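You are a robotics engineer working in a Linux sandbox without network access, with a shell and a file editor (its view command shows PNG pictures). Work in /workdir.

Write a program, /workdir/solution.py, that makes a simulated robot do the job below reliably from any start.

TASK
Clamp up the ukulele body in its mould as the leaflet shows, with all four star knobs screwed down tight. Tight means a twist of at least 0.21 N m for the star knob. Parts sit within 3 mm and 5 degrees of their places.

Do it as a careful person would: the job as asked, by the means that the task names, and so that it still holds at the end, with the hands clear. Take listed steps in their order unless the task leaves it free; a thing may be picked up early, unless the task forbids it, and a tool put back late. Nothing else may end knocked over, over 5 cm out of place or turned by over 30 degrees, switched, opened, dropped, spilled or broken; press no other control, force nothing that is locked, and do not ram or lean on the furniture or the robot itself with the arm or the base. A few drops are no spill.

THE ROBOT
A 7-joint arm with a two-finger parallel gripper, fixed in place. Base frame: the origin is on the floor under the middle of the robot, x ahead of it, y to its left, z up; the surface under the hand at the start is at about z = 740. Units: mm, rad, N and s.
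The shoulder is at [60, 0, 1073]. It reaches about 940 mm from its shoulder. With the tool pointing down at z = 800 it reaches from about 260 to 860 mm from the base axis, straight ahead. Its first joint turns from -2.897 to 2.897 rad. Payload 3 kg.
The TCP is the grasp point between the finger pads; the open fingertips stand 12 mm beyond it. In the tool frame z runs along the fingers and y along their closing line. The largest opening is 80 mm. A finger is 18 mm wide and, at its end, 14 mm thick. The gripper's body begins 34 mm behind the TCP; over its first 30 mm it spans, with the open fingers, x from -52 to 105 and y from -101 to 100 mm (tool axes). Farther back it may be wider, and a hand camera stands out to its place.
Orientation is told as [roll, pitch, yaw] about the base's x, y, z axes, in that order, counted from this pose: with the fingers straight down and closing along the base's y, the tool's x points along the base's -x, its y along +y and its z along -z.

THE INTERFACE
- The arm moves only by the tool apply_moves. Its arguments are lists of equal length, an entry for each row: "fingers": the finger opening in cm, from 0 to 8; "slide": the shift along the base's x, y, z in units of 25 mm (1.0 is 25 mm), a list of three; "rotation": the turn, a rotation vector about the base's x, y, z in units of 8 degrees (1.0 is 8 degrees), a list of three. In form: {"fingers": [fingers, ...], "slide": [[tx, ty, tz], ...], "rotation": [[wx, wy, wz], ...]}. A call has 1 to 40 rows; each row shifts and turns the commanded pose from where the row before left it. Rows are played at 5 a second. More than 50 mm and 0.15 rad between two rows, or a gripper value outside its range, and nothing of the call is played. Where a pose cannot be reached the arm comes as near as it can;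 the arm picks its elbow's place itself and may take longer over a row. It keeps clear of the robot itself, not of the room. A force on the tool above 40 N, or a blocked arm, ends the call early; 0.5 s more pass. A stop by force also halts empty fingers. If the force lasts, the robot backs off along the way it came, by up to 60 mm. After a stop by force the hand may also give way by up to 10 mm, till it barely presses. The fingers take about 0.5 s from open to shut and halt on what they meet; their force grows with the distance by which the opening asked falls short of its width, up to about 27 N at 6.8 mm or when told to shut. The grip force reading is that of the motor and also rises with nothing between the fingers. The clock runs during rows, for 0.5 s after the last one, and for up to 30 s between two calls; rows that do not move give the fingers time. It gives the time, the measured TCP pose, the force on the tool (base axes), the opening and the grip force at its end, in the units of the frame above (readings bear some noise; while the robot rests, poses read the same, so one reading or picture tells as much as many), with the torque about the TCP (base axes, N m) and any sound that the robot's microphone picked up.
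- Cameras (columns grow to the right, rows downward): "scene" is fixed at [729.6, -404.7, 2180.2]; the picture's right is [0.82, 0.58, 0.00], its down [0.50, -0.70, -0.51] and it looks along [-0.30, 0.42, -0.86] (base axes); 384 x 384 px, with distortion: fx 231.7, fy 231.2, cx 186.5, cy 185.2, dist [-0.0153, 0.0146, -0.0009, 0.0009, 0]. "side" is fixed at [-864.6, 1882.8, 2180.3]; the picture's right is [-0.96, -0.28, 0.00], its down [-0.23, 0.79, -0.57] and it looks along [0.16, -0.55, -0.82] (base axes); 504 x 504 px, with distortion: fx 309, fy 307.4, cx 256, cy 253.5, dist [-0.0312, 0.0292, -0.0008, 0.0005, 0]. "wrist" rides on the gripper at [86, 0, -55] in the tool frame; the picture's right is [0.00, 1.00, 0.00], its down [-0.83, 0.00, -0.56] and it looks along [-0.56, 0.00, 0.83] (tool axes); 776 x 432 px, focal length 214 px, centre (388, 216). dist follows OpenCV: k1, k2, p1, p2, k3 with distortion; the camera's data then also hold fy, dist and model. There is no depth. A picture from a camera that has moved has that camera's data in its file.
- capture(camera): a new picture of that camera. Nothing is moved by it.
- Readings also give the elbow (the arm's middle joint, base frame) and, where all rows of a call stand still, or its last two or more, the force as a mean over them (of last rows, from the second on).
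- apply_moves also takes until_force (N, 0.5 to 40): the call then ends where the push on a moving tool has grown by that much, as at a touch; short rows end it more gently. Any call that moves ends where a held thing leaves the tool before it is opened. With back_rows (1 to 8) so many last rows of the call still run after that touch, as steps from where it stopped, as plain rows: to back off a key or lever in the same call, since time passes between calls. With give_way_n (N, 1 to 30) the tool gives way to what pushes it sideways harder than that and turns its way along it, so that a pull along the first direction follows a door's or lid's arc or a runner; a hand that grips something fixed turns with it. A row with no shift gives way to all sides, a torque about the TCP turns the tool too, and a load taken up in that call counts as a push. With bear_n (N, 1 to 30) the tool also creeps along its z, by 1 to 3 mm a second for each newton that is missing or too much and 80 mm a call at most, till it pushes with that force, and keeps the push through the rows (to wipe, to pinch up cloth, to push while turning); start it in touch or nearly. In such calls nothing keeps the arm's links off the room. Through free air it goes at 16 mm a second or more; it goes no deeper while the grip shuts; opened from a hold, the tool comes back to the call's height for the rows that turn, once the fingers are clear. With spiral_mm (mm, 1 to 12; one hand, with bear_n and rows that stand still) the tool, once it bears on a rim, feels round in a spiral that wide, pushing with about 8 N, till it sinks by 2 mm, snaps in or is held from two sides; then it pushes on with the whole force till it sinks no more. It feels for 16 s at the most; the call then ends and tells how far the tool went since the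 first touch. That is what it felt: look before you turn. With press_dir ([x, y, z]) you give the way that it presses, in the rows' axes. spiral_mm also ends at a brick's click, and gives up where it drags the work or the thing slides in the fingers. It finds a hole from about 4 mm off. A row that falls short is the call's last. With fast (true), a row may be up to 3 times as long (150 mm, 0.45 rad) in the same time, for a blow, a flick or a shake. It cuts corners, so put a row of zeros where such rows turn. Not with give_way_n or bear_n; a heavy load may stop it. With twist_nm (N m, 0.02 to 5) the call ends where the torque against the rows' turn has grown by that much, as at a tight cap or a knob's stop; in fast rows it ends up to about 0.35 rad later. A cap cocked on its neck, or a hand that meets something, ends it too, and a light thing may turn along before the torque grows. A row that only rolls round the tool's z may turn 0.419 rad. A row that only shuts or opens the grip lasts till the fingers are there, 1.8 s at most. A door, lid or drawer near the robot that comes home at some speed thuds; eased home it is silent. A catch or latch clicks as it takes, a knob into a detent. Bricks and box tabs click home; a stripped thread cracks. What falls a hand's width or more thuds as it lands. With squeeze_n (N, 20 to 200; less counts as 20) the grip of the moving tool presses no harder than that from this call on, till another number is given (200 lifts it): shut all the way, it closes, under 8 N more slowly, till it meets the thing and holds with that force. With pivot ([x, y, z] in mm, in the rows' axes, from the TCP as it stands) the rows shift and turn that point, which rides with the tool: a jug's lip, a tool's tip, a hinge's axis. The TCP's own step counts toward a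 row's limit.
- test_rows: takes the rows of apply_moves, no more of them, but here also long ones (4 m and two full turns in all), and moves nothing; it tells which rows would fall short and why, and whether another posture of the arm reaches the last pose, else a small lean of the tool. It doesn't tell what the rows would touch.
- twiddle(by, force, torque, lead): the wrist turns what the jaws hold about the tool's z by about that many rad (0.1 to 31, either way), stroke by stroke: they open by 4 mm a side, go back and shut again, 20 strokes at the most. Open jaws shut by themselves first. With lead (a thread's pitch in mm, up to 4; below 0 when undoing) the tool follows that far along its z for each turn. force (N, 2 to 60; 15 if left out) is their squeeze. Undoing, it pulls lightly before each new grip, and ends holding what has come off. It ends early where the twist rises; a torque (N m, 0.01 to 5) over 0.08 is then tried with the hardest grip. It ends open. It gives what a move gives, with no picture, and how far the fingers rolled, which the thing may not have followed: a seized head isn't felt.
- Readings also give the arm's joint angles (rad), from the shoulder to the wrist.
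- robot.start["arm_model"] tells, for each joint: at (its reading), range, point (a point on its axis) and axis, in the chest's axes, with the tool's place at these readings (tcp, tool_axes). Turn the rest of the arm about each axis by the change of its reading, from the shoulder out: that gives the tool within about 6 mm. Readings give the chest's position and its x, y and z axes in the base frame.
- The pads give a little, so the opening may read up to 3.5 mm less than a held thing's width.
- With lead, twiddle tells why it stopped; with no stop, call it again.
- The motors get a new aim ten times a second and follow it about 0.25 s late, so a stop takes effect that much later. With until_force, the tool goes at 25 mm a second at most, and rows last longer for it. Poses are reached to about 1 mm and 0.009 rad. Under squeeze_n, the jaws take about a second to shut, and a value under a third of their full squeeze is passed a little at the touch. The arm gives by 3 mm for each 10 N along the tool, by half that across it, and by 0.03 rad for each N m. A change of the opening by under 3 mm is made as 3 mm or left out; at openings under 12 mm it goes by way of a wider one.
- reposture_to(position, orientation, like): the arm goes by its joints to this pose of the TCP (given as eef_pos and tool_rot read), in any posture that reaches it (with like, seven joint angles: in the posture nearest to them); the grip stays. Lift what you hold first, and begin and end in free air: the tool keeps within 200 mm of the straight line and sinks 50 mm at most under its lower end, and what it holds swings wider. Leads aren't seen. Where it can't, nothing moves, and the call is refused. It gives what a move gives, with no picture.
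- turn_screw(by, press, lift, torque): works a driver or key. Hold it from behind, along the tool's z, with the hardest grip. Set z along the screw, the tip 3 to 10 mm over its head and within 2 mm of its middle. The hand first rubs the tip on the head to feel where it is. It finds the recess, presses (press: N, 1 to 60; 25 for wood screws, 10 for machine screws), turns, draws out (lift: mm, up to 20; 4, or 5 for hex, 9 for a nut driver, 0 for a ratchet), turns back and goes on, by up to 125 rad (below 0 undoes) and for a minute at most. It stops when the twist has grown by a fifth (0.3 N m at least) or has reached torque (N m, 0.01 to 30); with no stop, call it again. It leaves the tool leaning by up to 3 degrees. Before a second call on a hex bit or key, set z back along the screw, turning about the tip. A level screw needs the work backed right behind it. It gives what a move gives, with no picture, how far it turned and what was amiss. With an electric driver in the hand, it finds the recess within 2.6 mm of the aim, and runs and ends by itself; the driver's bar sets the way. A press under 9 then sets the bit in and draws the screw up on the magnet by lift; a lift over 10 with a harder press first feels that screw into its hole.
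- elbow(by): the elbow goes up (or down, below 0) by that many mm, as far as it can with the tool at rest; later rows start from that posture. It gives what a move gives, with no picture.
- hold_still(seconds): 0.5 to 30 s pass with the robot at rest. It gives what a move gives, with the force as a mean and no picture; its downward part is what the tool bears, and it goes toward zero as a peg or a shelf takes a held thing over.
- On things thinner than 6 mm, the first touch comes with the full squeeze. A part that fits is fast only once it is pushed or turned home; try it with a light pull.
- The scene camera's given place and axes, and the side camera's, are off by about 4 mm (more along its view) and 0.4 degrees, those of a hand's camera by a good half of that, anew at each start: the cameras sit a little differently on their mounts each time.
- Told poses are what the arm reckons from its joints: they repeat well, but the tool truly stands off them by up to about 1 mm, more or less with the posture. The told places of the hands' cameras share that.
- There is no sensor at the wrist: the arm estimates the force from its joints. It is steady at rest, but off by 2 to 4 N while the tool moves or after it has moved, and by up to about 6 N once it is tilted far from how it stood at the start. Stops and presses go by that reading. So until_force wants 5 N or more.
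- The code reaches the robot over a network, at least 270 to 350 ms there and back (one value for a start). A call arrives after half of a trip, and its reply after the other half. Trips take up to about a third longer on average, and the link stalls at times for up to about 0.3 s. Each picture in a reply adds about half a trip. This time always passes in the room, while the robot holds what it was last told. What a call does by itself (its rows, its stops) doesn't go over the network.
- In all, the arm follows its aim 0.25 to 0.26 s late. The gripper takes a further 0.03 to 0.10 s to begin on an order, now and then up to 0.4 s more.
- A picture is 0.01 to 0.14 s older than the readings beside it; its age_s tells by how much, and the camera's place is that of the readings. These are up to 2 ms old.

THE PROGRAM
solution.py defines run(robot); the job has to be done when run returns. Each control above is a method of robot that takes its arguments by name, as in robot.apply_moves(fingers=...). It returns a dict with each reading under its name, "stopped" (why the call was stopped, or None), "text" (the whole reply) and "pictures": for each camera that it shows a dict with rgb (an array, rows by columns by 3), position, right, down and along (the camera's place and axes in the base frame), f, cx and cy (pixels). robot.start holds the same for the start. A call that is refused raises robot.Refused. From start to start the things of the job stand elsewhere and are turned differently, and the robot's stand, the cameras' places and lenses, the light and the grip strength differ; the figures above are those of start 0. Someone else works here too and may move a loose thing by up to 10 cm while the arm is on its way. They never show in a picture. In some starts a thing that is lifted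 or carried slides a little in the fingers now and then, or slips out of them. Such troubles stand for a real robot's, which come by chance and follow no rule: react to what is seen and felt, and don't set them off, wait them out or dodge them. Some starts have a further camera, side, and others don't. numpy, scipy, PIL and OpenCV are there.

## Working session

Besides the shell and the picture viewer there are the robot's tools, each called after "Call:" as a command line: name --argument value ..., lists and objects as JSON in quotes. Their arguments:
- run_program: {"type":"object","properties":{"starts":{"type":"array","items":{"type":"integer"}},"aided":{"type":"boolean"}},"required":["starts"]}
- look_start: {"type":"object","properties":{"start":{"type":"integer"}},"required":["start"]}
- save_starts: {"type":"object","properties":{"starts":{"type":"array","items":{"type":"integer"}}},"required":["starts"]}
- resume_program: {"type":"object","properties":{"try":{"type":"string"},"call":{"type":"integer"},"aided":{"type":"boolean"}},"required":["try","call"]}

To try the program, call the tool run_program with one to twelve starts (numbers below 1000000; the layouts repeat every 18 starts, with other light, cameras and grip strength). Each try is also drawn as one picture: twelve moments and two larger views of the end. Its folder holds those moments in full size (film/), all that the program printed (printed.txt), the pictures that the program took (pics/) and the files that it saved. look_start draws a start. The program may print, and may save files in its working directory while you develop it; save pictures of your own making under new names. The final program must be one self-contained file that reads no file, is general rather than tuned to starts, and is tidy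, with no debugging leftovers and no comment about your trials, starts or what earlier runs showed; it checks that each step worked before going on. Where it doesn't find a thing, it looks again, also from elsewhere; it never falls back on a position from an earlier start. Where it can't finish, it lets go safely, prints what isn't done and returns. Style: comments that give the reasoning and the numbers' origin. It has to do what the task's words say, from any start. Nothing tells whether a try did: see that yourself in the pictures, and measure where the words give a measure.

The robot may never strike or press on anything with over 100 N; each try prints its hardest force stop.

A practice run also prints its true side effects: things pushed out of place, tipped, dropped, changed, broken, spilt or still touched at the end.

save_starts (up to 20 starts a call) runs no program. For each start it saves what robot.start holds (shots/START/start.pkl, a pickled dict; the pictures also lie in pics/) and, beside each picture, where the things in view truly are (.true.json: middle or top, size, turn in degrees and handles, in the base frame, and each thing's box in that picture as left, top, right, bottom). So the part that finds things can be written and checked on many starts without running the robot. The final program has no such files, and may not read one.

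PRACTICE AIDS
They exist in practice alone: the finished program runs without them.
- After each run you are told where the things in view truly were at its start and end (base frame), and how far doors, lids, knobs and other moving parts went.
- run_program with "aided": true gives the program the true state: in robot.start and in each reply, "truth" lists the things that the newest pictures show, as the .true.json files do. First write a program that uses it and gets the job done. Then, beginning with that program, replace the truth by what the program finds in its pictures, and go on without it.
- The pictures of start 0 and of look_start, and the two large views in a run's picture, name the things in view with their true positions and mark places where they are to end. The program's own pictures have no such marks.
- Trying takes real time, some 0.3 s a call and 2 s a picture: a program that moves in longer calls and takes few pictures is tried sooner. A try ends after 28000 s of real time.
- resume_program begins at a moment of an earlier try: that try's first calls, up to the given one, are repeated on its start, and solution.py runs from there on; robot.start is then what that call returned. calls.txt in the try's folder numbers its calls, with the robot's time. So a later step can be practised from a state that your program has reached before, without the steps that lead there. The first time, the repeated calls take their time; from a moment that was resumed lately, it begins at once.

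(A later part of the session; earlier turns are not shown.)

```bash
cd /workdir; cat dev/a_head.py dev/b_shape.py dev/c_parts.py
```

```text
import functools
import itertools

import cv2
import numpy as np
from scipy.interpolate import CubicSpline
from scipy.spatial import KDTree
from scipy.spatial.distance import cdist
from scipy.spatial.transform import Rotation

# ----------------------------------------------------------------------------
# Poses: 4 x 4 matrices, mm and rad
# ----------------------------------------------------------------------------
X, Y, Z = np.eye(3)
DOWN = np.diag([-1.0, 1.0, -1.0])       # the tool's axes when tool_rot reads zero
CORNERS = np.array(list(itertools.product((False, True), repeat=3)))
deg = np.radians


def unit(v):
    v = np.asarray(v, float)
    return v / np.maximum(np.linalg.norm(v, axis=-1, keepdims=True), 1e-12)


def rot(vector):
    return Rotation.from_rotvec(vector).as_matrix()


def rotvec(R):
    axis, cosine = np.array([R[2, 1] - R[1, 2], R[0, 2] - R[2, 0], R[1, 0] - R[0, 1]]) / 2, (R.trace() - 1) / 2
    sine = np.sqrt(axis @ axis) + 1e-15
    # The short cut saves much time in planning, but loses its digits near half a turn.
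    return axis * np.arctan2(sine, cosine) / sine if cosine > -0.9 else Rotation.from_matrix(R).as_rotvec()


def squared(axes):
    """The rotation nearest to three rounded axes."""
    u, _, vt = np.linalg.svd(axes)
    return u @ vt


def pose(p=(0, 0, 0), R=None):
    T = np.eye(4)
    T[:3, 3] = p
    if R is not None:
        T[:3, :3] = R
    return T


def flat(x, y, z, yaw=0.0):
    return pose((x, y, z), rot(Z * yaw))


def inv(T):
    return pose(-T[:3, :3].T @ T[:3, 3], T[:3, :3].T)


def carry(T, points):
    return np.asarray(points, float) @ T[:3, :3].T + T[:3, 3]


def shifted(T, by):
    return pose(T[:3, 3] + by, T[:3, :3])


def raised(T, by):
    return shifted(T, Z * by)


def nudged(T, step):
    """T after a shift step[:3] and a turn step[3:] about its own origin."""
    return pose(T[:3, 3] + step[:3], rot(step[3:]) @ T[:3, :3])


def gap(A, B):
    """The step that takes pose A to pose B."""
    return np.concatenate([B[:3, 3] - A[:3, 3], rotvec(B[:3, :3] @ A[:3, :3].T)])


def apart(A, B):
    """Distance and angle between two poses."""
    step = gap(A, B)
    return np.linalg.norm(step[:3]), np.linalg.norm(step[3:])


def yaw_of(T):
    return np.arctan2(T[1, 0], T[0, 0])


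def wrap(angle):
    return (angle + np.pi) % (2 * np.pi) - np.pi


# ----------------------------------------------------------------------------
# Shapes: every thing is a stack of prisms
# ----------------------------------------------------------------------------
def circle(x, y, diameter, n=16):
    a = np.arange(n) * 2 * np.pi / n
    return np.c_[x + diameter / 2 * np.cos(a), y + diameter / 2 * np.sin(a)]


def rectangle(x0, x1, y0, y1):
    return np.array([[x0, y0], [x1, y0], [x1, y1], [x0, y1]], float)


def anticlockwise(ring):
    ring = np.asarray(ring, float)
    nxt = np.roll(ring, -1, 0)
    return ring if np.sum(ring[:, 0] * nxt[:, 1] - ring[:, 1] * nxt[:, 0]) > 0 else ring[::-1]


class Prism:
    """An outline with holes, drawn up from z0 to z1. `lines` names the edges worth
    looking for in a picture: t(op), b(ottom), u(pright)."""

    def __init__(self, outline, z0, z1, holes=(), lines="tbu"):
        rings = [anticlockwise(outline)] + [anticlockwise(h)[::-1] for h in holes]
        self.z0, self.z1, self.lines = z0, z1, lines
        self.a = np.vstack(rings)
        self.d = np.vstack([np.roll(r, -1, 0) - r for r in rings])
        self.length = np.linalg.norm(self.d, axis=1)
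        self.normal = unit(self.d[:, ::-1] * [1, -1])
        first = np.cumsum([0] + [len(r) for r in rings])
        self.before = np.concatenate([np.roll(np.arange(len(r)), 1) + k for r, k in zip(rings, first)])
        self.sharp = np.sum(self.normal * self.normal[self.before], 1) < np.cos(deg(50))
        self.low, self.high = np.r_[self.a.min(0), z0], np.r_[self.a.max(0), z1]
        self.middle = (self.low + self.high) / 2

    def along_outline(self, spacing):
        ends = np.cumsum(self.length)
        count = max(4, int(ends[-1] / spacing))
        s = (np.arange(count) + 0.5) * ends[-1] / count
        k = np.searchsorted(ends, s)
        return self.a[k] + self.d[k] * (1 - (ends[k] - s) / self.length[k])[:, None], k

    def edges(self, eye, spacing):
        """Points on the edges that face the eye, their directions, the way out of the
        body at each, and whether it lies on the contour (only one of its faces shows)."""
        facing = np.sum((eye[:2] - self.a) * self.normal, 1) > 0
        xy, k = self.along_outline(spacing)
        rows = [np.zeros((0, 10))]
        for letter, z, up in (("t", self.z1, 1), ("b", self.z0, -1)):
            if letter in self.lines:
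                cap = (eye[2] - z) * up > 0
                one = np.ones(len(k))
                row = np.c_[xy, z * one, unit(self.d[k]), 0 * one, self.normal[k], up * one, facing[k] != cap]
                rows.append(row[facing[k] | cap])
        if "u" in self.lines:
            contour = facing != facing[self.before]
            count = max(2, int((self.z1 - self.z0) / spacing))
            z = self.z0 + (np.arange(count) + 0.5) / count * (self.z1 - self.z0)
            for i in np.flatnonzero(contour | (facing & self.sharp)):
                out = unit(self.normal[i] + self.normal[self.before[i]])
                row = np.tile(np.r_[self.a[i], 0, Z, out, 0, contour[i]], (count, 1))
                row[:, 2] = z
                rows.append(row)
        return np.vstack(rows)

    def covers(self, xy):
        """Which points lie within the outline (even-odd rule)."""
        dy = xy[:, None, 1] - self.a[:, 1]
        across = (dy < 0) != (dy < self.d[:, 1])
        slope = self.d[:, 0] / np.where(self.d[:, 1] == 0, 1, self.d[:, 1])
        return np.sum(across & (xy[:, None, 0] < self.a[:, 0] + dy * slope), 1) % 2 == 1

    def depths(self, points):
        """How deep in the prism those of the points lie that are in it."""
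        points = points[np.all((points > self.low) & (points < self.high), 1)]
        points = points[self.covers(points[:, :2])]
        away = points[:, None, :2] - self.a
        along = np.clip(np.sum(away * self.d, 2) / self.length ** 2, 0, 1)
        sideways = np.linalg.norm(away - along[..., None] * self.d, axis=2).min(1)
        return np.min([sideways, points[:, 2] - self.z0, self.z1 - points[:, 2]], 0)

    def hides(self, points, eye):
        """Which points the prism hides from the eye."""
        ray = eye - points
        ray[np.abs(ray) < 1e-9] = 1e-9
        t0, t1 = (self.low - points) / ray, (self.high - points) / ray
        enter, leave = np.minimum(t0, t1).max(1), np.maximum(t0, t1).min(1)
        hidden = np.zeros(len(points), bool)
        near = np.flatnonzero((leave > np.maximum(enter, 0)) & (enter < 1))
        if len(near):
            p, r = points[near], ray[near]
            wx, wy = self.a[:, 0] - p[:, :1], self.a[:, 1] - p[:, 1:2]
            det = r[:, :1] * self.d[:, 1] - r[:, 1:2] * self.d[:, 0] + 1e-12
            t = (wx * self.d[:, 1] - wy * self.d[:, 0]) / det
            s = (wx * r[:, 1:2] - wy * r[:, :1]) / det
            z = p[:, 2:] + t * r[:, 2:]
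            wall = (t > 0) & (t < 1) & (s >= 0) & (s <= 1) & (z > self.z0) & (z < self.z1)
            middle = (np.maximum(enter[near], 0) + np.minimum(leave[near], 1)) / 2
            hidden[near] = wall.any(1) | self.covers((p + r * middle[:, None])[:, :2])
        return hidden

    def skin(self, spacing=10.0):
        """Points all over the prism, by default closer together than a fingertip is wide."""
        xy = np.vstack([self.along_outline(min(spacing, 4))[0], self.a[self.sharp]])
        heights = np.linspace(self.z0, self.z1, int((self.z1 - self.z0) / spacing) + 2)
        cell = min(spacing, 7)
        grid = np.mgrid[self.low[0]:self.high[0]:cell, self.low[1]:self.high[1]:cell].reshape(2, -1).T
        layers = [(xy, z) for z in heights] + [(grid[self.covers(grid)], z) for z in (self.z0, self.z1)]
        return np.vstack([np.c_[xy, np.full(len(xy), z)] for xy, z in layers])


def box(x0, x1, y0, y1, z0, z1, **more):
    return Prism(rectangle(x0, x1, y0, y1), z0, z1, **more)


def brick(dx, dy, dz, **more):
    return box(-dx / 2, dx / 2, -dy / 2, dy / 2, -dz / 2, dz / 2, **more)


def hidden_by(bodies, points, eye):
    """Which points any of the (prisms, pose) pairs hides from the eye."""
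    hidden = np.zeros(len(points), bool)
    for prisms, T in bodies:
        back = inv(T)
        local, local_eye = carry(back, points), carry(back, eye)
        for prism in prisms:
            hidden |= prism.hides(local, local_eye)
    return hidden


class Thing:
    """A shape and the pose at which it was last seen or left (None where that isn't known).
    `screen` is the shape with which it hides other things; it is `done` when it is in its final place."""

    def __init__(self, name, shape, T=None, screen=None, done=False):
        self.name, self.shape, self.T, self.done = name, shape, T, done
        self.screen = shape if screen is None else screen
        self.skin = np.vstack([prism.skin() for prism in shape])
        self.low, self.high = self.skin.min(0), self.skin.max(0)

    def bottom(self, T):
        return carry(T, self.skin)[:, 2].min()


# ----------------------------------------------------------------------------
# The kit, as measured from pictures. The mould's frame has its origin under the
# mould's middle at floor level, y towards TAIL and x towards the clamp bars.
# A part's own origin is its middle; sides and soundboard share the cavity's x, y.
# ----------------------------------------------------------------------------
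BENCH, BOARD, FLOOR, RIM = 740.0, 752.7, 762.4, 798.2      # tops of bench, workboard, cavity floor, mould
PIN_TOP, RIM_PIN_TOP, STUD_TOP = 776.4, 823.0, 846.0
THREAD, PITCH = 5.7, 1.0      # a knob slips down its M6 stud to this height above its seat
SIDE_TOP = FLOOR + 50
BAR_TOP = SIDE_TOP + 2.5 + 16
BOARD_X, BOARD_Y = (-138.0, 232.0), 460.0
STUDS = [(x, y) for y in (56.0, -74.0) for x in (103.0, -103.0)]
NECK_PIN, TAIL_PIN, WAIST_PINS, RIM_PINS = -100.1, 104.1, -26.4, 134.0
# Half of the cavity's outline, from neck to tail.
CAVITY_POINTS = [(0, -117.2), (19.9, -116.4), (39.6, -111.5), (52.9, -102.9), (60.3, -89.9), (62.2, -77),
                 (60.3, -61.2), (54.4, -44.3), (51.1, -25), (54.7, -8.3), (64.7, 8), (76.3, 26.8), (83.2, 44.6),
                 (84.7, 60), (81.9, 78), (72.3, 95.4), (57.3, 107.3), (39.8, 113.6), (20, 116.6), (0, 117.2)]
POCKETS = [(50.6, -80.0), (43.2, -8.0), (73.3, 55.0)]      # inner end (x) and middle (y) of each


def body_outline(outwards=0.0, n=48):
    """The cavity's outline moved outwards; points 0 to n are its +x half."""
    half = np.array(CAVITY_POINTS, float)
    loop = np.vstack([half, half[-2::-1] * [-1, 1]])
    t = np.r_[0, np.cumsum(np.linalg.norm(np.diff(loop, axis=0), axis=1))]
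    spline, s = CubicSpline(t, loop, bc_type="periodic"), np.linspace(0, t[-1], 2 * n, endpoint=False)
    return spline(s) + outwards * unit(spline(s, 1))[:, ::-1] * [1, -1]


def mould_shape():
    cavity = body_outline()
    shape = [Prism(rectangle(-118, 118, -152, 152), BOARD, RIM, holes=[cavity], lines="t"),
             Prism(cavity, BOARD, FLOOR, lines="")]
    shape += [Prism(circle(x, y, 6, 8), RIM, STUD_TOP, lines="u") for x, y in STUDS]
    shape += [Prism(circle(0, y, 6, 8), RIM, RIM_PIN_TOP, lines="") for y in (-RIM_PINS, RIM_PINS)]
    pins = [(0, NECK_PIN), (0, TAIL_PIN), (25, WAIST_PINS), (-25, WAIST_PINS)]
    return shape + [Prism(circle(x, y, 4, 8), FLOOR, PIN_TOP, lines="") for x, y in pins]


def side_shape(hand):
    """A bent side for the +x (hand 1) or -x (hand -1) half: 2.4 thick, 0.5 inside the cavity."""
    outer, inner = body_outline(-0.5)[:49], body_outline(-2.9)[:49]
    outer[[0, -1], 0] = inner[[0, -1], 0] = 0.5
    shape = [Prism(np.vstack([outer, inner[::-1]]) * [hand, 1], -25, 25)]
    for x, y in POCKETS:
        for y0, y1, top in ((y - 7.5, y - 4, 23.9), (y + 4, y + 7.5, 23.9), (y - 4, y + 4, 14.4)):
            wall = np.interp([y0, y1], inner[:, 1], inner[:, 0]) + 0.5
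            outline = np.array([[x, y0], [wall[0], y0], [wall[1], y1], [x, y1]])
            shape.append(Prism(outline * [hand, 1], 8.2, top, lines="t" if top > 20 else ""))
    return shape


def soundboard_shape():
    half = body_outline(1.2)[:49]
    half = half[half[:, 0] > 15]
    half = np.vstack([[12, -145], [12, -118.1], half, [12, 118.1], [12, 145]])
    holes = [circle(0, -44, 44, 28), circle(0, RIM_PINS, 6.6, 12), circle(0, -RIM_PINS, 6.6, 12)]
    return [Prism(np.vstack([half, half[::-1] * [-1, 1]]), -1.25, 1.25, holes=holes, lines="t")]


MOULD = mould_shape()
WORKBOARD = [box(*BOARD_X, -BOARD_Y, BOARD_Y, BENCH, BOARD)]
SOUNDBOARD = soundboard_shape()
BAR = [brick(234, 24, 16, holes=[circle(-103, 0, 7.8, 12), circle(103, 0, 7.8, 12)])]
WASHER = [Prism(circle(0, 0, 22, 24), -1.5, 1.5, holes=[circle(0, 0, 6.6, 12)], lines="t")]

NECK_BLOCK = [brick(43.6, 21.7, 49, holes=[circle(0, 0, 6.6, 12)])]
TAIL_BLOCK = [brick(35.8, 14, 49, holes=[circle(0, 0, 6.4, 12)])]
SPREADER = [brick(95.6, 18.6, 24, holes=[circle(x, 0, 7, 12) for x in (-25, 25)])]
LOBES = 13.6 + 1.6 * np.cos(np.arange(36) * np.pi / 3)      # six lobes, one of them on the x axis
KNOB = [Prism(circle(0, 0, 2, 36) * LOBES[:, None], -2, 9.5, holes=[circle(0, 0, 6.2, 12)]),
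        Prism(circle(0, 0, 15.2), -9.5, -2, holes=[circle(0, 0, 6.2, 12)], lines="bu")]

# The hand, in the tool's frame. Its shadow is drawn a little large, to mask it in pictures.
HAND_SHADOW_FRAME = pose(R=np.c_[Y, Z, X])


def hand_shadow(opening):
    finger = np.array([[-1, 13], [15.5, 13], [16, -6], [30, -26], [32, -60], [4, -60], [4, -28], [8, -22],
                       [6, -10], [-1, -10]]) + [opening / 2, 0]
    return [Prism(finger, -10.5, 10.5), Prism(finger * [-1, 1], -10.5, 10.5), box(-104, 104, -100, -34, -22, 22)]


# The workboard has fixed rests for bars, braces, soundboard and washers. Those of the soundboard
# are drawn 1.5 low, because a fingertip has to come right down to one of them.
BAR_HOMES = [flat(x, 0, 786.7, np.pi / 2) for x in (157, 209)]
WASHER_HOMES = [flat(-58 + 70 * k, 382, 764.2) for k in range(4)]
RESTS = ([box(x - 17, x + 17, y - 8, y + 8, BOARD, 778.7, lines="t") for x in (157, 209) for y in (-70, 70)]
         + [box(x - 4, x + 4, -440, -416, BOARD, 760.8, lines="t") for x in (-81, 15, 112.5, 181.5)]
         + [box(135, 159, y - 4, y + 4, BOARD, 760.8, lines="t") for y in (-375, -315)]
         + [box(x - 5, x + 5, 233, 303, BOARD, 765.1, lines="t") for x in (-38, 62)]
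         + [Prism(circle(*T[:2, 3], 10), BOARD, 762.7, lines="t") for T in WASHER_HOMES])

# The leaflet is an A3 card that leans back at 62 degrees on a prop. It is a prism on its side:
# LEAFLET_FRAME takes it to a level frame under the middle of its foot, x towards its back.
LEAFLET = [Prism([[0, 2.5], [1, 2], [140, 264], [139, 264.5]], -210, 210),
           Prism([[2, 2], [190, 0], [140, 262]], -209, 209, lines="")]
LEAFLET_FRAME = pose(R=np.c_[X, Z, -Y])
```

```bash
cd /workdir; cat dev/c_zkit.py dev/d_vision.py
```

```text
# ----------------------------------------------------------------------------
# The parts: where each waits, where it belongs and how it is held
# ----------------------------------------------------------------------------
class Grip:
    """The tool's pose in a part's frame, the width between the pads, and how much it is disliked.
    In a grip that is `askew` the part may turn as the pads close on it."""

    def __init__(self, at, closing, width, approach=-Z, cost=0.0, askew=False):
        y = unit(closing)
        self.T, self.width, self.cost = pose(at, np.c_[np.cross(y, approach), y, approach]), width, cost
        # Room for a millimetre or two of error on each side; under 12 mm the jaws take a detour.
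        self.before, self.after = max(13, width + 8), max(13, width + 5)
        # The pads give by up to 3.5 mm.
        self.askew, self.least = askew, 1.0 if askew else max(width / 2, width - 5)


def from_above(at, closing, width, cost=0.0, leans=(0,)):
    """Grips from above with the camera on either side, leaning about the closing line."""
    return [Grip(at, side * np.array(closing, float), width, rot(unit(closing) * deg(lean)) @ -Z, cost + abs(lean) / 10)
            for side in (1, -1) for lean in leans]


def all_round(T, size, axis):
    """Grips on two opposite faces of a box at T, from every direction and on any patch of them."""
    closing, u, v = np.roll(T[:3, :3].T, -axis, 0)
    half = np.roll(size, -axis) / 2

    def face(across):
        return np.array([a * u + b * v for a in across(half[1]) for b in across(half[2])])

    samples, grips = face(lambda h: np.linspace(-h, h, int(h) + 3)), []
    # On a small face the pad's middle may well lie beyond the edge. A long part held far from its middle swings.
    patches = face(lambda h: np.linspace(-1, 1, 5) * (h + 3.5 if h < 8 else h if h < 60 else 30))
    for angle, patch in itertools.product(deg([a + b for a in range(0, 360, 90) for b in (0, 18, 36, 45, 54, 72)]), patches):
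        approach = rot(closing * angle) @ u
        # A pad is 18 mm square with its middle 3 mm beyond the TCP. It needs a span to hold a part against turning.
        local = (samples - patch) @ np.c_[np.cross(closing, approach), approach]
        under = local[np.abs(local).max(1) < 8]
        span = np.linalg.norm(np.ptp(under, axis=0)) if len(under) else 0
        if span > 6:
            at, cost = T[:3, 3] + patch - 3 * approach, 12 / span + np.linalg.norm(patch) / 40
            grips += [Grip(at, side * closing, size[axis], approach, cost) for side in (1, -1)]
    return grips


def turns(count, over=False):
    """The turns about z, and the flips, that leave a part looking the same."""
    return np.array([pose(R=rot(Z * 2 * np.pi * k / count) @ flip)
                     for k in range(count) for flip in ([np.eye(3), rot(X * np.pi)] if over else [np.eye(3)])])


class Part(Thing):
    """`home` (its rest on the workboard, if it has one) and `seat` are in the mould's frame. `depth` is
    how far it slides from meeting its pins or pocket to its seat, `over` the height at which it is clear
    of all. `grips` serve to seat it. `ups` are its directions that may point up when it lies loose, and
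    `faces` the boxes (pose, size, closing axis) by which it can be turned over."""

    def __init__(self, name, shape, home, seat, twins, grips, depth, over, ups=(Z,), faces=()):
        super().__init__(name, shape)
        self.home, self.seat, self.twins, self.grips = home, seat, twins, grips
        self.depth, self.over, self.ups, self.faces = depth, over, ups, faces
        self.radius = np.linalg.norm(self.high - self.low) / 2
        self.middle = (self.low + self.high) / 2
        self.held = None      # its pose in the tool's frame while it is in the hand
        self.last_seen = None      # its pose before it went missing

    def holds(self):
        """The grips that serve to move it about on the bench: those in which the open hand is clear of it."""
        return self.grips + [grip for face in self.faces for grip in all_round(*face)
                             if nearest(carry(inv(grip.T), self.skin), hand_boxes(grip.before)) > 2.5]

    def centre(self, T=None):
        return carry(self.T if T is None else T, self.middle)

    def strays(self, T, other):
        """How far each corner of the part at T is from its place at another pose."""
        corners = np.where(CORNERS, self.low, self.high)
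        return carry(T, corners) - carry(other, corners)

    def stances(self, ups, step):
        """The part resting on the origin, with each of these directions up and turned by steps of about `step`."""
        count, kept = 12 * int(np.ceil(np.pi / 6 / step)), np.zeros((0, 3, 3))
        for up, k in itertools.product(ups, range(count)):
            R = rot(Z * 2 * np.pi * k / count) @ Rotation.align_vectors([Z], [up])[0].as_matrix()
            # The trace tells the angle between two rotations: twins of a kept one are left out.
            if np.einsum("kij,tij->kt", kept, R @ self.twins[:, :3, :3]).max(initial=0) < 1 + 2 * np.cos(3 / count):
                kept = np.vstack([kept, R[None]])
        return [pose(-R @ self.middle * [1, 1, 0] - Z * self.bottom(pose(R=R)), R) for R in kept]


LEANS = (0, -12, 12, -24, 24)


def side(hand):
    wall = body_outline(-1.7, 240)[:241] * [hand, 1]

    def on_wall(y):
        """A frame in the wall, with its x across it."""
        k = np.argmin(np.abs(wall[:, 1] - y))
        along = wall[k + 1] - wall[k - 1]
        return flat(*wall[k], 0, np.arctan2(-along[0], along[1]))

    # Held by its wall between two pockets, near its centre of mass. 14 mm of it stand out of the mould.
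    grips = [g for y, cost in ((10, 0), (20, 2), (-32, 8))
             for g in from_above(carry(on_wall(y), 26.5 * Z), on_wall(y)[:3, 0], 2.4, cost)]
    home = flat(0, -285, BOARD + 25, -np.pi / 2) @ flat(15 * hand, -1.1, 0)
    # It may topple onto its two bouts or its two ends. Near the ends its wall is upright even then.
    return Part("bent side", side_shape(hand), home, flat(0, 0, FLOOR + 25), turns(1), grips, RIM - FLOOR, 55,
                (Z, unit([-hand, 0.167, 0]), hand * X, -Z),
                [(on_wall(y), (2.4, 16, 50), 0) for y in (-115.4, -109, -45, 15, 100, 112, 115.4)])


def block(name, shape, y):
    # The fingers sit off the middle, away from the wall, and high, to keep the hand's body above the studs.
    size = 2 * shape[0].high
    grips = [g for off in (-4.5, 4.5) for g in from_above((0, off, 26.5), X, size[0], 0, LEANS)]
    return Part(name, shape, None, flat(0, y, FLOOR + 24.5), turns(2, True), grips, PIN_TOP - FLOOR, 62,
                (Z, Y, X), [(pose(), size, axis) for axis in range(3)])


def spreader():
    return Part("waist spreader", SPREADER, None, flat(0, WAIST_PINS, FLOOR + 12), turns(2, True),
                from_above((0, 0, 12), Y, 18.6, 0, LEANS), PIN_TOP - FLOOR, 62,
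                (Z, Y, X), [(pose(), 2 * SPREADER[0].high, axis) for axis in (1, 2)])


def brace(name, length, home, y):
    # The fingertips stay just above the rests. At the medium brace's middle the neck block is in their way.
    grips = [g for off in (0, -34, 34) for g in from_above((off, 0, 8.5), Y, 7, abs(off) / 20, LEANS)]
    return Part(name, [brick(length, 7, 10)], home, flat(0, y, SIDE_TOP - 5.6), turns(2, True), grips, 9.5, 20,
                (Z, Y, X), [(pose(), (length, 7, 10), axis) for axis in (1, 2)])


def soundboard():
    # One finger goes into the sound hole and the other to the waist, where the two edges are nearest.
    # Each flat pad bridges a hollow edge and so stands off it a little. A rest runs under the hole's
    # edge, so the fingertips end level with the underside; higher still if it lies on the bare bench.
    grips = []
    for hand, (z, cost) in itertools.product((1, -1), ((10.5, 0), (11.7, 3))):
        closing = unit([hand * 52.7, 11.5, 0])
        grips += from_above(np.array([0, -44, z]) + 37.4 * closing, closing, 34.6, cost)
    return Part("soundboard", SOUNDBOARD, flat(32, 268, 767.9, np.pi / 2), flat(0, 0, SIDE_TOP + 1.25), turns(1),
                grips, RIM_PIN_TOP - SIDE_TOP, 18)


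def bar(home, y):
    grips = from_above((0, 0, 7.5), Y, 24, 0, (0,))
    return Part("clamp bar", BAR, home, flat(0, y, BAR_TOP - 8), turns(2, True), grips, STUD_TOP - BAR_TOP + 16, 40,
                (Z, Y, X), [(pose(), 2 * BAR[0].high, axis) for axis in (1, 2)])


def washer(home, x, y):
    # The second grip is for a washer that has fallen flat on the bench.
    grips = from_above((0, 0, 9), Y, 22, 0, (0, -18, 18)) + from_above((0, 0, 11.4), Y, 22, 2)
    return Part("washer", WASHER, home, flat(x, y, BAR_TOP + 1.5), turns(12), grips, STUD_TOP - BAR_TOP, 24)


def knob(x, y):
    # Best held on two lobes a side. Beside the workboard's edge it may have to be held askew, or high up.
    grips = [g for spin, width, cost in ((90, 26.8, 0), (0, 30.4, 0.7), (15, 29.5, 1), (-15, 29.5, 1))
             for z, more in ((8, 0), (12.5, 0.7), (16.5, 2)) for g in from_above(z * Z, rot(Z * deg(spin)) @ X, width, cost + more)]
    grips += from_above(8 * Z, Y, 26.8, 0, (-24, 24))
    # It may lie on its top, on two lobes, or slant on two lobes and the boss. It is turned over by two lobes' tips.
    return Part("star knob", KNOB, None, flat(x, y, BAR_TOP + 3 + 9.5), turns(6), grips,
                STUD_TOP - BAR_TOP - 3, 22, (Z, Y, -Z, unit([0, 0.8, 0.6])), [(pose(3.75 * Z), (30.4, 2, 11.5), 0)])


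def kit():
    """All parts, in the leaflet's order."""
    return ([side(1), side(-1), block("neck block", NECK_BLOCK, NECK_PIN), block("tail block", TAIL_BLOCK, TAIL_PIN),
             spreader(), brace("long brace", 160.5, flat(-33, -428, 765.8), 55),
             brace("short brace", 100, flat(147, -345, 765.8, np.pi / 2), -8),
             brace("medium brace", 115, flat(147, -428, 765.8), -80), soundboard(),
             bar(BAR_HOMES[0], 56), bar(BAR_HOMES[1], -74)]
            + [washer(home, *stud) for home, stud in zip(WASHER_HOMES, STUDS)] + [knob(*stud) for stud in STUDS])


# ----------------------------------------------------------------------------
# Seeing: shapes are fitted to the edges in the hand camera's pictures
# ----------------------------------------------------------------------------
def lookup(image, pixels):
    """The image's values at any array of pixels; zero outside it."""
    listed = np.reshape(pixels, (-1, 2))
    # remap takes maps of limited size, so the points are folded into rows.
    folded = np.zeros((len(listed) // 1024 + 1, 1024, 2), np.float32)
    folded.reshape(-1, 2)[:len(listed)] = listed
    values = cv2.remap(np.ascontiguousarray(image), folded, None, cv2.INTER_LINEAR)
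    return values.reshape((-1,) + image.shape[2:])[:len(listed)].reshape(np.shape(pixels)[:-1] + image.shape[2:])


class Mount:
    """The camera's pose on the tool. It starts as told and is then calibrated."""

    def __init__(self, picture, tool):
        self.T = inv(tool) @ pose(picture["position"], squared(np.c_[picture["right"], picture["down"], picture["along"]]))


class View:
    """A picture of the hand's camera, placed by the tool's reading: the camera's own told place
    is off by a further millimetre or two in the room's frame."""

    def __init__(self, picture, tool, opening, mount):
        self.rgb = np.asarray(picture["rgb"])
        image = self.rgb.astype(np.float32)
        # Brightness and grain differ between cameras: scale to one mean, smooth lightly.
        self.image = cv2.GaussianBlur(image * (110.0 / image.mean()), (0, 0), 0.6)
        self.f, self.centre = picture["f"], np.array([picture["cx"], picture["cy"]])
        self.tool, self.opening, self.mount = tool, opening, mount

    @property
    def camera(self):
        return self.tool @ self.mount.T

    @property
    def eye(self):
        return self.camera[:3, 3]

    def project(self, points):
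        c = carry(inv(self.camera), points)
        return self.centre + self.f * c[..., :2] / np.maximum(c[..., 2:], 1.0)

    def rays(self, pixels):
        xy = (np.asarray(pixels, float) - self.centre) / self.f
        return unit(np.concatenate([xy, np.ones_like(xy[..., :1])], -1)) @ self.camera[:3, :3].T

    def inside(self, pixels, margin=4):
        size = np.array(self.rgb.shape[1::-1])
        return np.all((pixels > margin) & (pixels < size - 1 - margin), -1)

    def hand(self):
        return [(hand_shadow(self.opening), self.tool @ HAND_SHADOW_FRAME)]

    def clear_of(self, bodies):
        """A mask of the pixels that show none of these bodies."""
        rows, columns = self.rgb.shape[:2]
        pixels = np.stack(np.meshgrid(np.arange(2, columns, 4), np.arange(2, rows, 4)), -1)
        hidden = hidden_by(bodies, self.eye + 1000 * self.rays(pixels.reshape(-1, 2)), self.eye)
        mask = (~hidden).reshape(pixels.shape[:2]).astype(np.uint8)
        return cv2.erode(cv2.resize(mask, (columns, rows), interpolation=cv2.INTER_NEAREST),
                         np.ones((7, 7)), borderValue=0)


class Edges:
    """The visible edge points of a body in a view, with their normals in the picture."""

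    def __init__(self, view, prisms, T, others=(), spacing=3.0, in_frame=True):
        eye = carry(inv(T), view.eye)
        parts = [prism.edges(eye, spacing) for prism in prisms]
        rows = np.vstack(parts)
        owner = np.repeat(np.arange(len(parts)), [len(p) for p in parts])
        if in_frame:      # else the picture's border and the hand are left to the caller
            keep = view.inside(view.project(carry(T, rows[:, :3])))
            rows, owner = rows[keep], owner[keep]
        # Sight is tested from just outside the edge, so that its own faces don't hide it.
        probe = rows[:, :3] + 0.15 * rows[:, 6:9] + 0.5 * unit(eye - rows[:, :3])
        bodies = [(prisms, T)] + list(others) + (view.hand() if in_frame else [])
        keep = ~hidden_by(bodies, carry(T, probe), view.eye)
        rows, owner = rows[keep], owner[keep]
        points = carry(T, rows[:, :3])
        pixels = view.project(points)
        along = view.project(points + rows[:, 3:6] @ T[:3, :3].T) - pixels
        # An edge seen end on has no direction in the picture.
        keep = np.linalg.norm(along, axis=1) > 0.25 * view.f / np.linalg.norm(points - view.eye, axis=1)
        self.view, self.owner, self.rows = view, owner[keep], rows[keep]
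        self.local, self.contour = rows[keep, :3], rows[keep, 9] > 0
        self.pixels, self.along = pixels[keep], unit(along[keep])
        normal = self.along[:, ::-1] * [1, -1]
        out = view.project(points[keep] + 0.3 * rows[keep, 6:9] @ T[:3, :3].T) - self.pixels
        self.normal = normal * np.where(np.sum(normal * out, 1) < 0, -1, 1)[:, None]

    def search(self, reach):
        """Finds the colour step nearest to each point, within `reach` pixels of it."""
        s = np.arange(-reach - 1, reach + 1.01, 0.5)
        line = self.pixels[:, None] + s[:, None] * self.normal[:, None]
        profile = sum(lookup(self.view.image, line + k * self.along[:, None]) for k in (-1.5, 0, 1.5)) / 3
        step = np.linalg.norm(profile[:, 2:] - profile[:, :-2], axis=2)
        left, mid, right = step[:, :-2], step[:, 1:-1], step[:, 2:]
        s = s[2:-2]
        # Beyond some 25 grey levels a stronger step is no likelier to be the right one.
        score = np.tanh(mid / 25) * np.exp(-0.5 * (s / (0.7 * reach)) ** 2) * (mid >= left) * (mid > right)
        k = score.argmax(1)
        i = np.arange(len(k))
        bend = np.minimum(left[i, k] - 2 * mid[i, k] + right[i, k], -1e-6)
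        self.offset = s[k] + np.clip(0.25 * (left[i, k] - right[i, k]) / bend, -0.5, 0.5)
        self.strength = np.clip((mid[i, k] - 3) / 12, 0, 1) * (score[i, k] > 0)
        self.found = self.pixels + self.offset[:, None] * self.normal
        return self

    def misfit(self, T):
        """Pixels from each point, with the body at T, to its step; and how that changes
        per mm that the point moves in the room."""
        camera = self.view.camera
        points = carry(T, self.local)
        c = carry(inv(camera), points)
        xy = c[:, :2] / c[:, 2:]
        error = np.sum((self.found - self.view.centre - self.view.f * xy) * self.normal, 1)
        slope = np.c_[self.normal, -np.sum(self.normal * xy, 1)] * self.view.f / c[:, 2:]
        return error, slope @ camera[:3, :3].T, points

    def weights(self, error, reach):
        return self.strength * np.clip(1 - (error / (0.6 + 0.8 * reach)) ** 2, 0, 1) ** 2

    def agreeing(self):
        return (np.abs(self.offset) < 1.0) & (self.strength > 0.15)


def fit(views, prisms, T, spread, others=(), reaches=(5, 3, 2, 1.5), spacing=2.5, axes=np.eye(3)):
    """Moves a body from T till its edges lie on the pictures' colour steps. `spread` is how far
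    it may stray: three shifts along the columns of `axes` and three turns about its middle.
    Returns the pose and the share of its visible edges that the pictures bear out."""
    middle = pose(prisms[0].middle)
    first, basis = T @ middle, np.kron(np.eye(2), axes)
    stiffness = basis @ np.diag(1 / np.maximum(spread, 1e-5) ** 2) @ basis.T
    for reach in reaches:
        seen = [Edges(view, prisms, T, others, spacing).search(reach) for view in views]
        for _ in range(2):
            centred = T @ middle
            H, g = stiffness.copy(), stiffness @ gap(centred, first)
            for edges in seen:
                error, slope, points = edges.misfit(T)
                J = np.c_[slope, np.cross(points - centred[:3, 3], slope)]
                weight = edges.weights(error, reach)
                H += J.T @ (J * weight[:, None])
                g += J.T @ (weight * error)
            T = nudged(centred, np.linalg.solve(H, g)) @ inv(middle)
    return T, borne_out(views, prisms, T, others, spacing)


def borne_out(views, prisms, T, others=(), spacing=2.5):
    agreeing, total = 0, 5      # a handful of points proves nothing
    for view in views:
        edges = Edges(view, prisms, T, others, spacing).search(2)
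        weight = np.where(edges.contour, 1.0, 0.5)
        agreeing, total = agreeing + weight @ edges.agreeing(), total + weight.sum()
    return agreeing / total


def calibrate(views, prisms, T, reaches=(10, 7, 5, 3, 2, 1.5, 1.5)):
    """Fits the camera's mount together with the place of a level body of known height. The views
    must be turned against each other, or a shift of the one can't be told from one of the other."""
    mount, T = views[0].mount, flat(T[0, 3], T[1, 3], 0, yaw_of(T))
    damping = 1 / np.r_[30, 30, 1e-5, 1e-5, 1e-5, 0.1, [5] * 3, [0.01] * 3] ** 2
    for reach in reaches:
        H, g = np.diag(damping), 0
        for view in views:
            edges = Edges(view, prisms, T, spacing=4.0).search(reach)
            error, slope, points = edges.misfit(T)
            R = view.camera[:3, :3]
            J = np.c_[slope, np.cross(points - T[:3, 3], slope), -slope @ R, -np.cross(points - view.eye, slope) @ R]
            weight = edges.weights(error, reach)
            H += J.T @ (J * weight[:, None])
            g += J.T @ (weight * error)
        step = np.linalg.solve(H, g)
        T, mount.T = nudged(T, step[:6]), mount.T @ pose(step[6:9], rot(step[9:]))
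    return T


class Grain:
    """How clearly and in which direction edges run in a view, with the angle doubled so that dark
    to light counts like light to dark. Known bodies are rubbed out: the `standing` ones as a whole,
    and only the edges of the `floor`, on which other things may lie."""

    def __init__(self, view, standing=(), floor=()):
        gx, gy = (cv2.Sobel(view.image, -1, *d) / 4 for d in ((1, 0), (0, 1)))
        field = np.dstack([np.sum(gx * gx - gy * gy, 2), np.sum(2 * gx * gy, 2)])
        field /= np.linalg.norm(field, axis=2, keepdims=True) + 14 ** 2      # half strength at 14 grey levels
        unexplained = view.clear_of(view.hand() + list(standing))
        for k, (prisms, T) in enumerate(floor):
            for pixel in Edges(view, prisms, T, floor[:k] + floor[k + 1:], 1.5).pixels:
                cv2.circle(unexplained, tuple(np.round(pixel).astype(int).tolist()), 2, 0, -1)
        self.view, self.shown = view, unexplained.astype(np.float32)
        self.field, self.blurs = field * unexplained[..., None], {}

    def blurred(self, sigma):
        sigma = 1.4 ** round(np.log(max(sigma, 0.7)) / np.log(1.4))
        if sigma not in self.blurs:
            field = cv2.GaussianBlur(self.field, (0, 0), sigma) * float(np.hypot(1, sigma / 1.5))
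            field /= np.maximum(np.linalg.norm(field, axis=2, keepdims=True), 1)
            self.blurs[sigma] = np.dstack([field, self.shown])
        return self.blurs[sigma]

    def corners(self, points, size):
        """How much the edges within `size` mm of each point run in more than one direction, as those of a
        thing do and those of wood grain or a shadow's border don't; and how much of that patch is in sight."""
        sigma = size * self.view.f / np.median(np.linalg.norm(points - self.view.eye, axis=1))
        strength, field, shown = (lookup(cv2.GaussianBlur(image, (0, 0), sigma), self.view.project(points))
                                  for image in (np.linalg.norm(self.field, axis=2), self.field, self.shown))
        return strength - np.linalg.norm(field, axis=1), shown

    def match(self, prisms, T, shifts, cell):
        """For a body at T and each small shift of it: how well its edges follow the grain, summed,
        and how many of them are in sight."""
        view = self.view
        edges = Edges(view, prisms, T, spacing=1.5 * cell, in_frame=False)
        points = (carry(inv(view.camera) @ T, edges.local) + (shifts @ view.camera[:3, :3])[:, None]).astype(np.float32)
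        pixels = points[..., :2] * (view.f / np.maximum(points[..., 2:], 1)) + view.centre.astype(np.float32)
        depth = np.linalg.norm(carry(T, prisms[0].middle) - view.eye)
        found = lookup(self.blurred(0.45 * cell * view.f / depth), pixels)
        nx, ny = edges.normal.T
        weight = np.where(edges.contour, 1.0, 0.5)      # inner edges show only in some lights
        return (found[..., 0] @ (weight * (nx * nx - ny * ny)) + found[..., 1] @ (weight * 2 * nx * ny),
                found[..., 2] @ weight, weight.sum())


def sweep(grains, prisms, stances, spots, cell, most):
    """Tries a body in each stance (its pose over a spot) on each spot. Returns the best poses,
    none of them within three cells of a better one of the same slant."""
    found = []
    if not len(spots):
        return []
    _, tile = np.unique(np.floor((spots - spots.min(0))[:, :2] / (30 * cell)), axis=0, return_inverse=True)
    for k in range(tile.max() + 1):      # within a tile the same edges are in sight
        some = spots[tile.ravel() == k]
        centre = some.mean(0)
        near = [g for g in grains if g.view.inside(g.view.project(some + stances[0][:3, :3] @ prisms[0].middle
                                                                  + stances[0][:3, 3])).any()]
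        for stance in stances if near else ():
            sums = [g.match(prisms, shifted(stance, centre), some - centre, cell) for g in near]
            total, shown = (sum(s[i] for s in sums) for i in (0, 1))
            score = total / (shown + 0.8 * max(s[2] for s in sums) + 1)
            for _ in range(2):
                best = score.argmax()
                found.append((score[best], shifted(stance, some[best])))
                score[np.linalg.norm(some - some[best], axis=1) < 6 * cell] = 0
    kept = []
    for score, T in sorted(found, key=lambda f: -f[0]):
        if all(np.linalg.norm(T[:3, 3] - K[:3, 3]) > 3 * cell or T[2, :3] @ K[2, :3] < 0.95 for K in kept):
            kept.append(T)
            if len(kept) == most:
                break
    return kept
```

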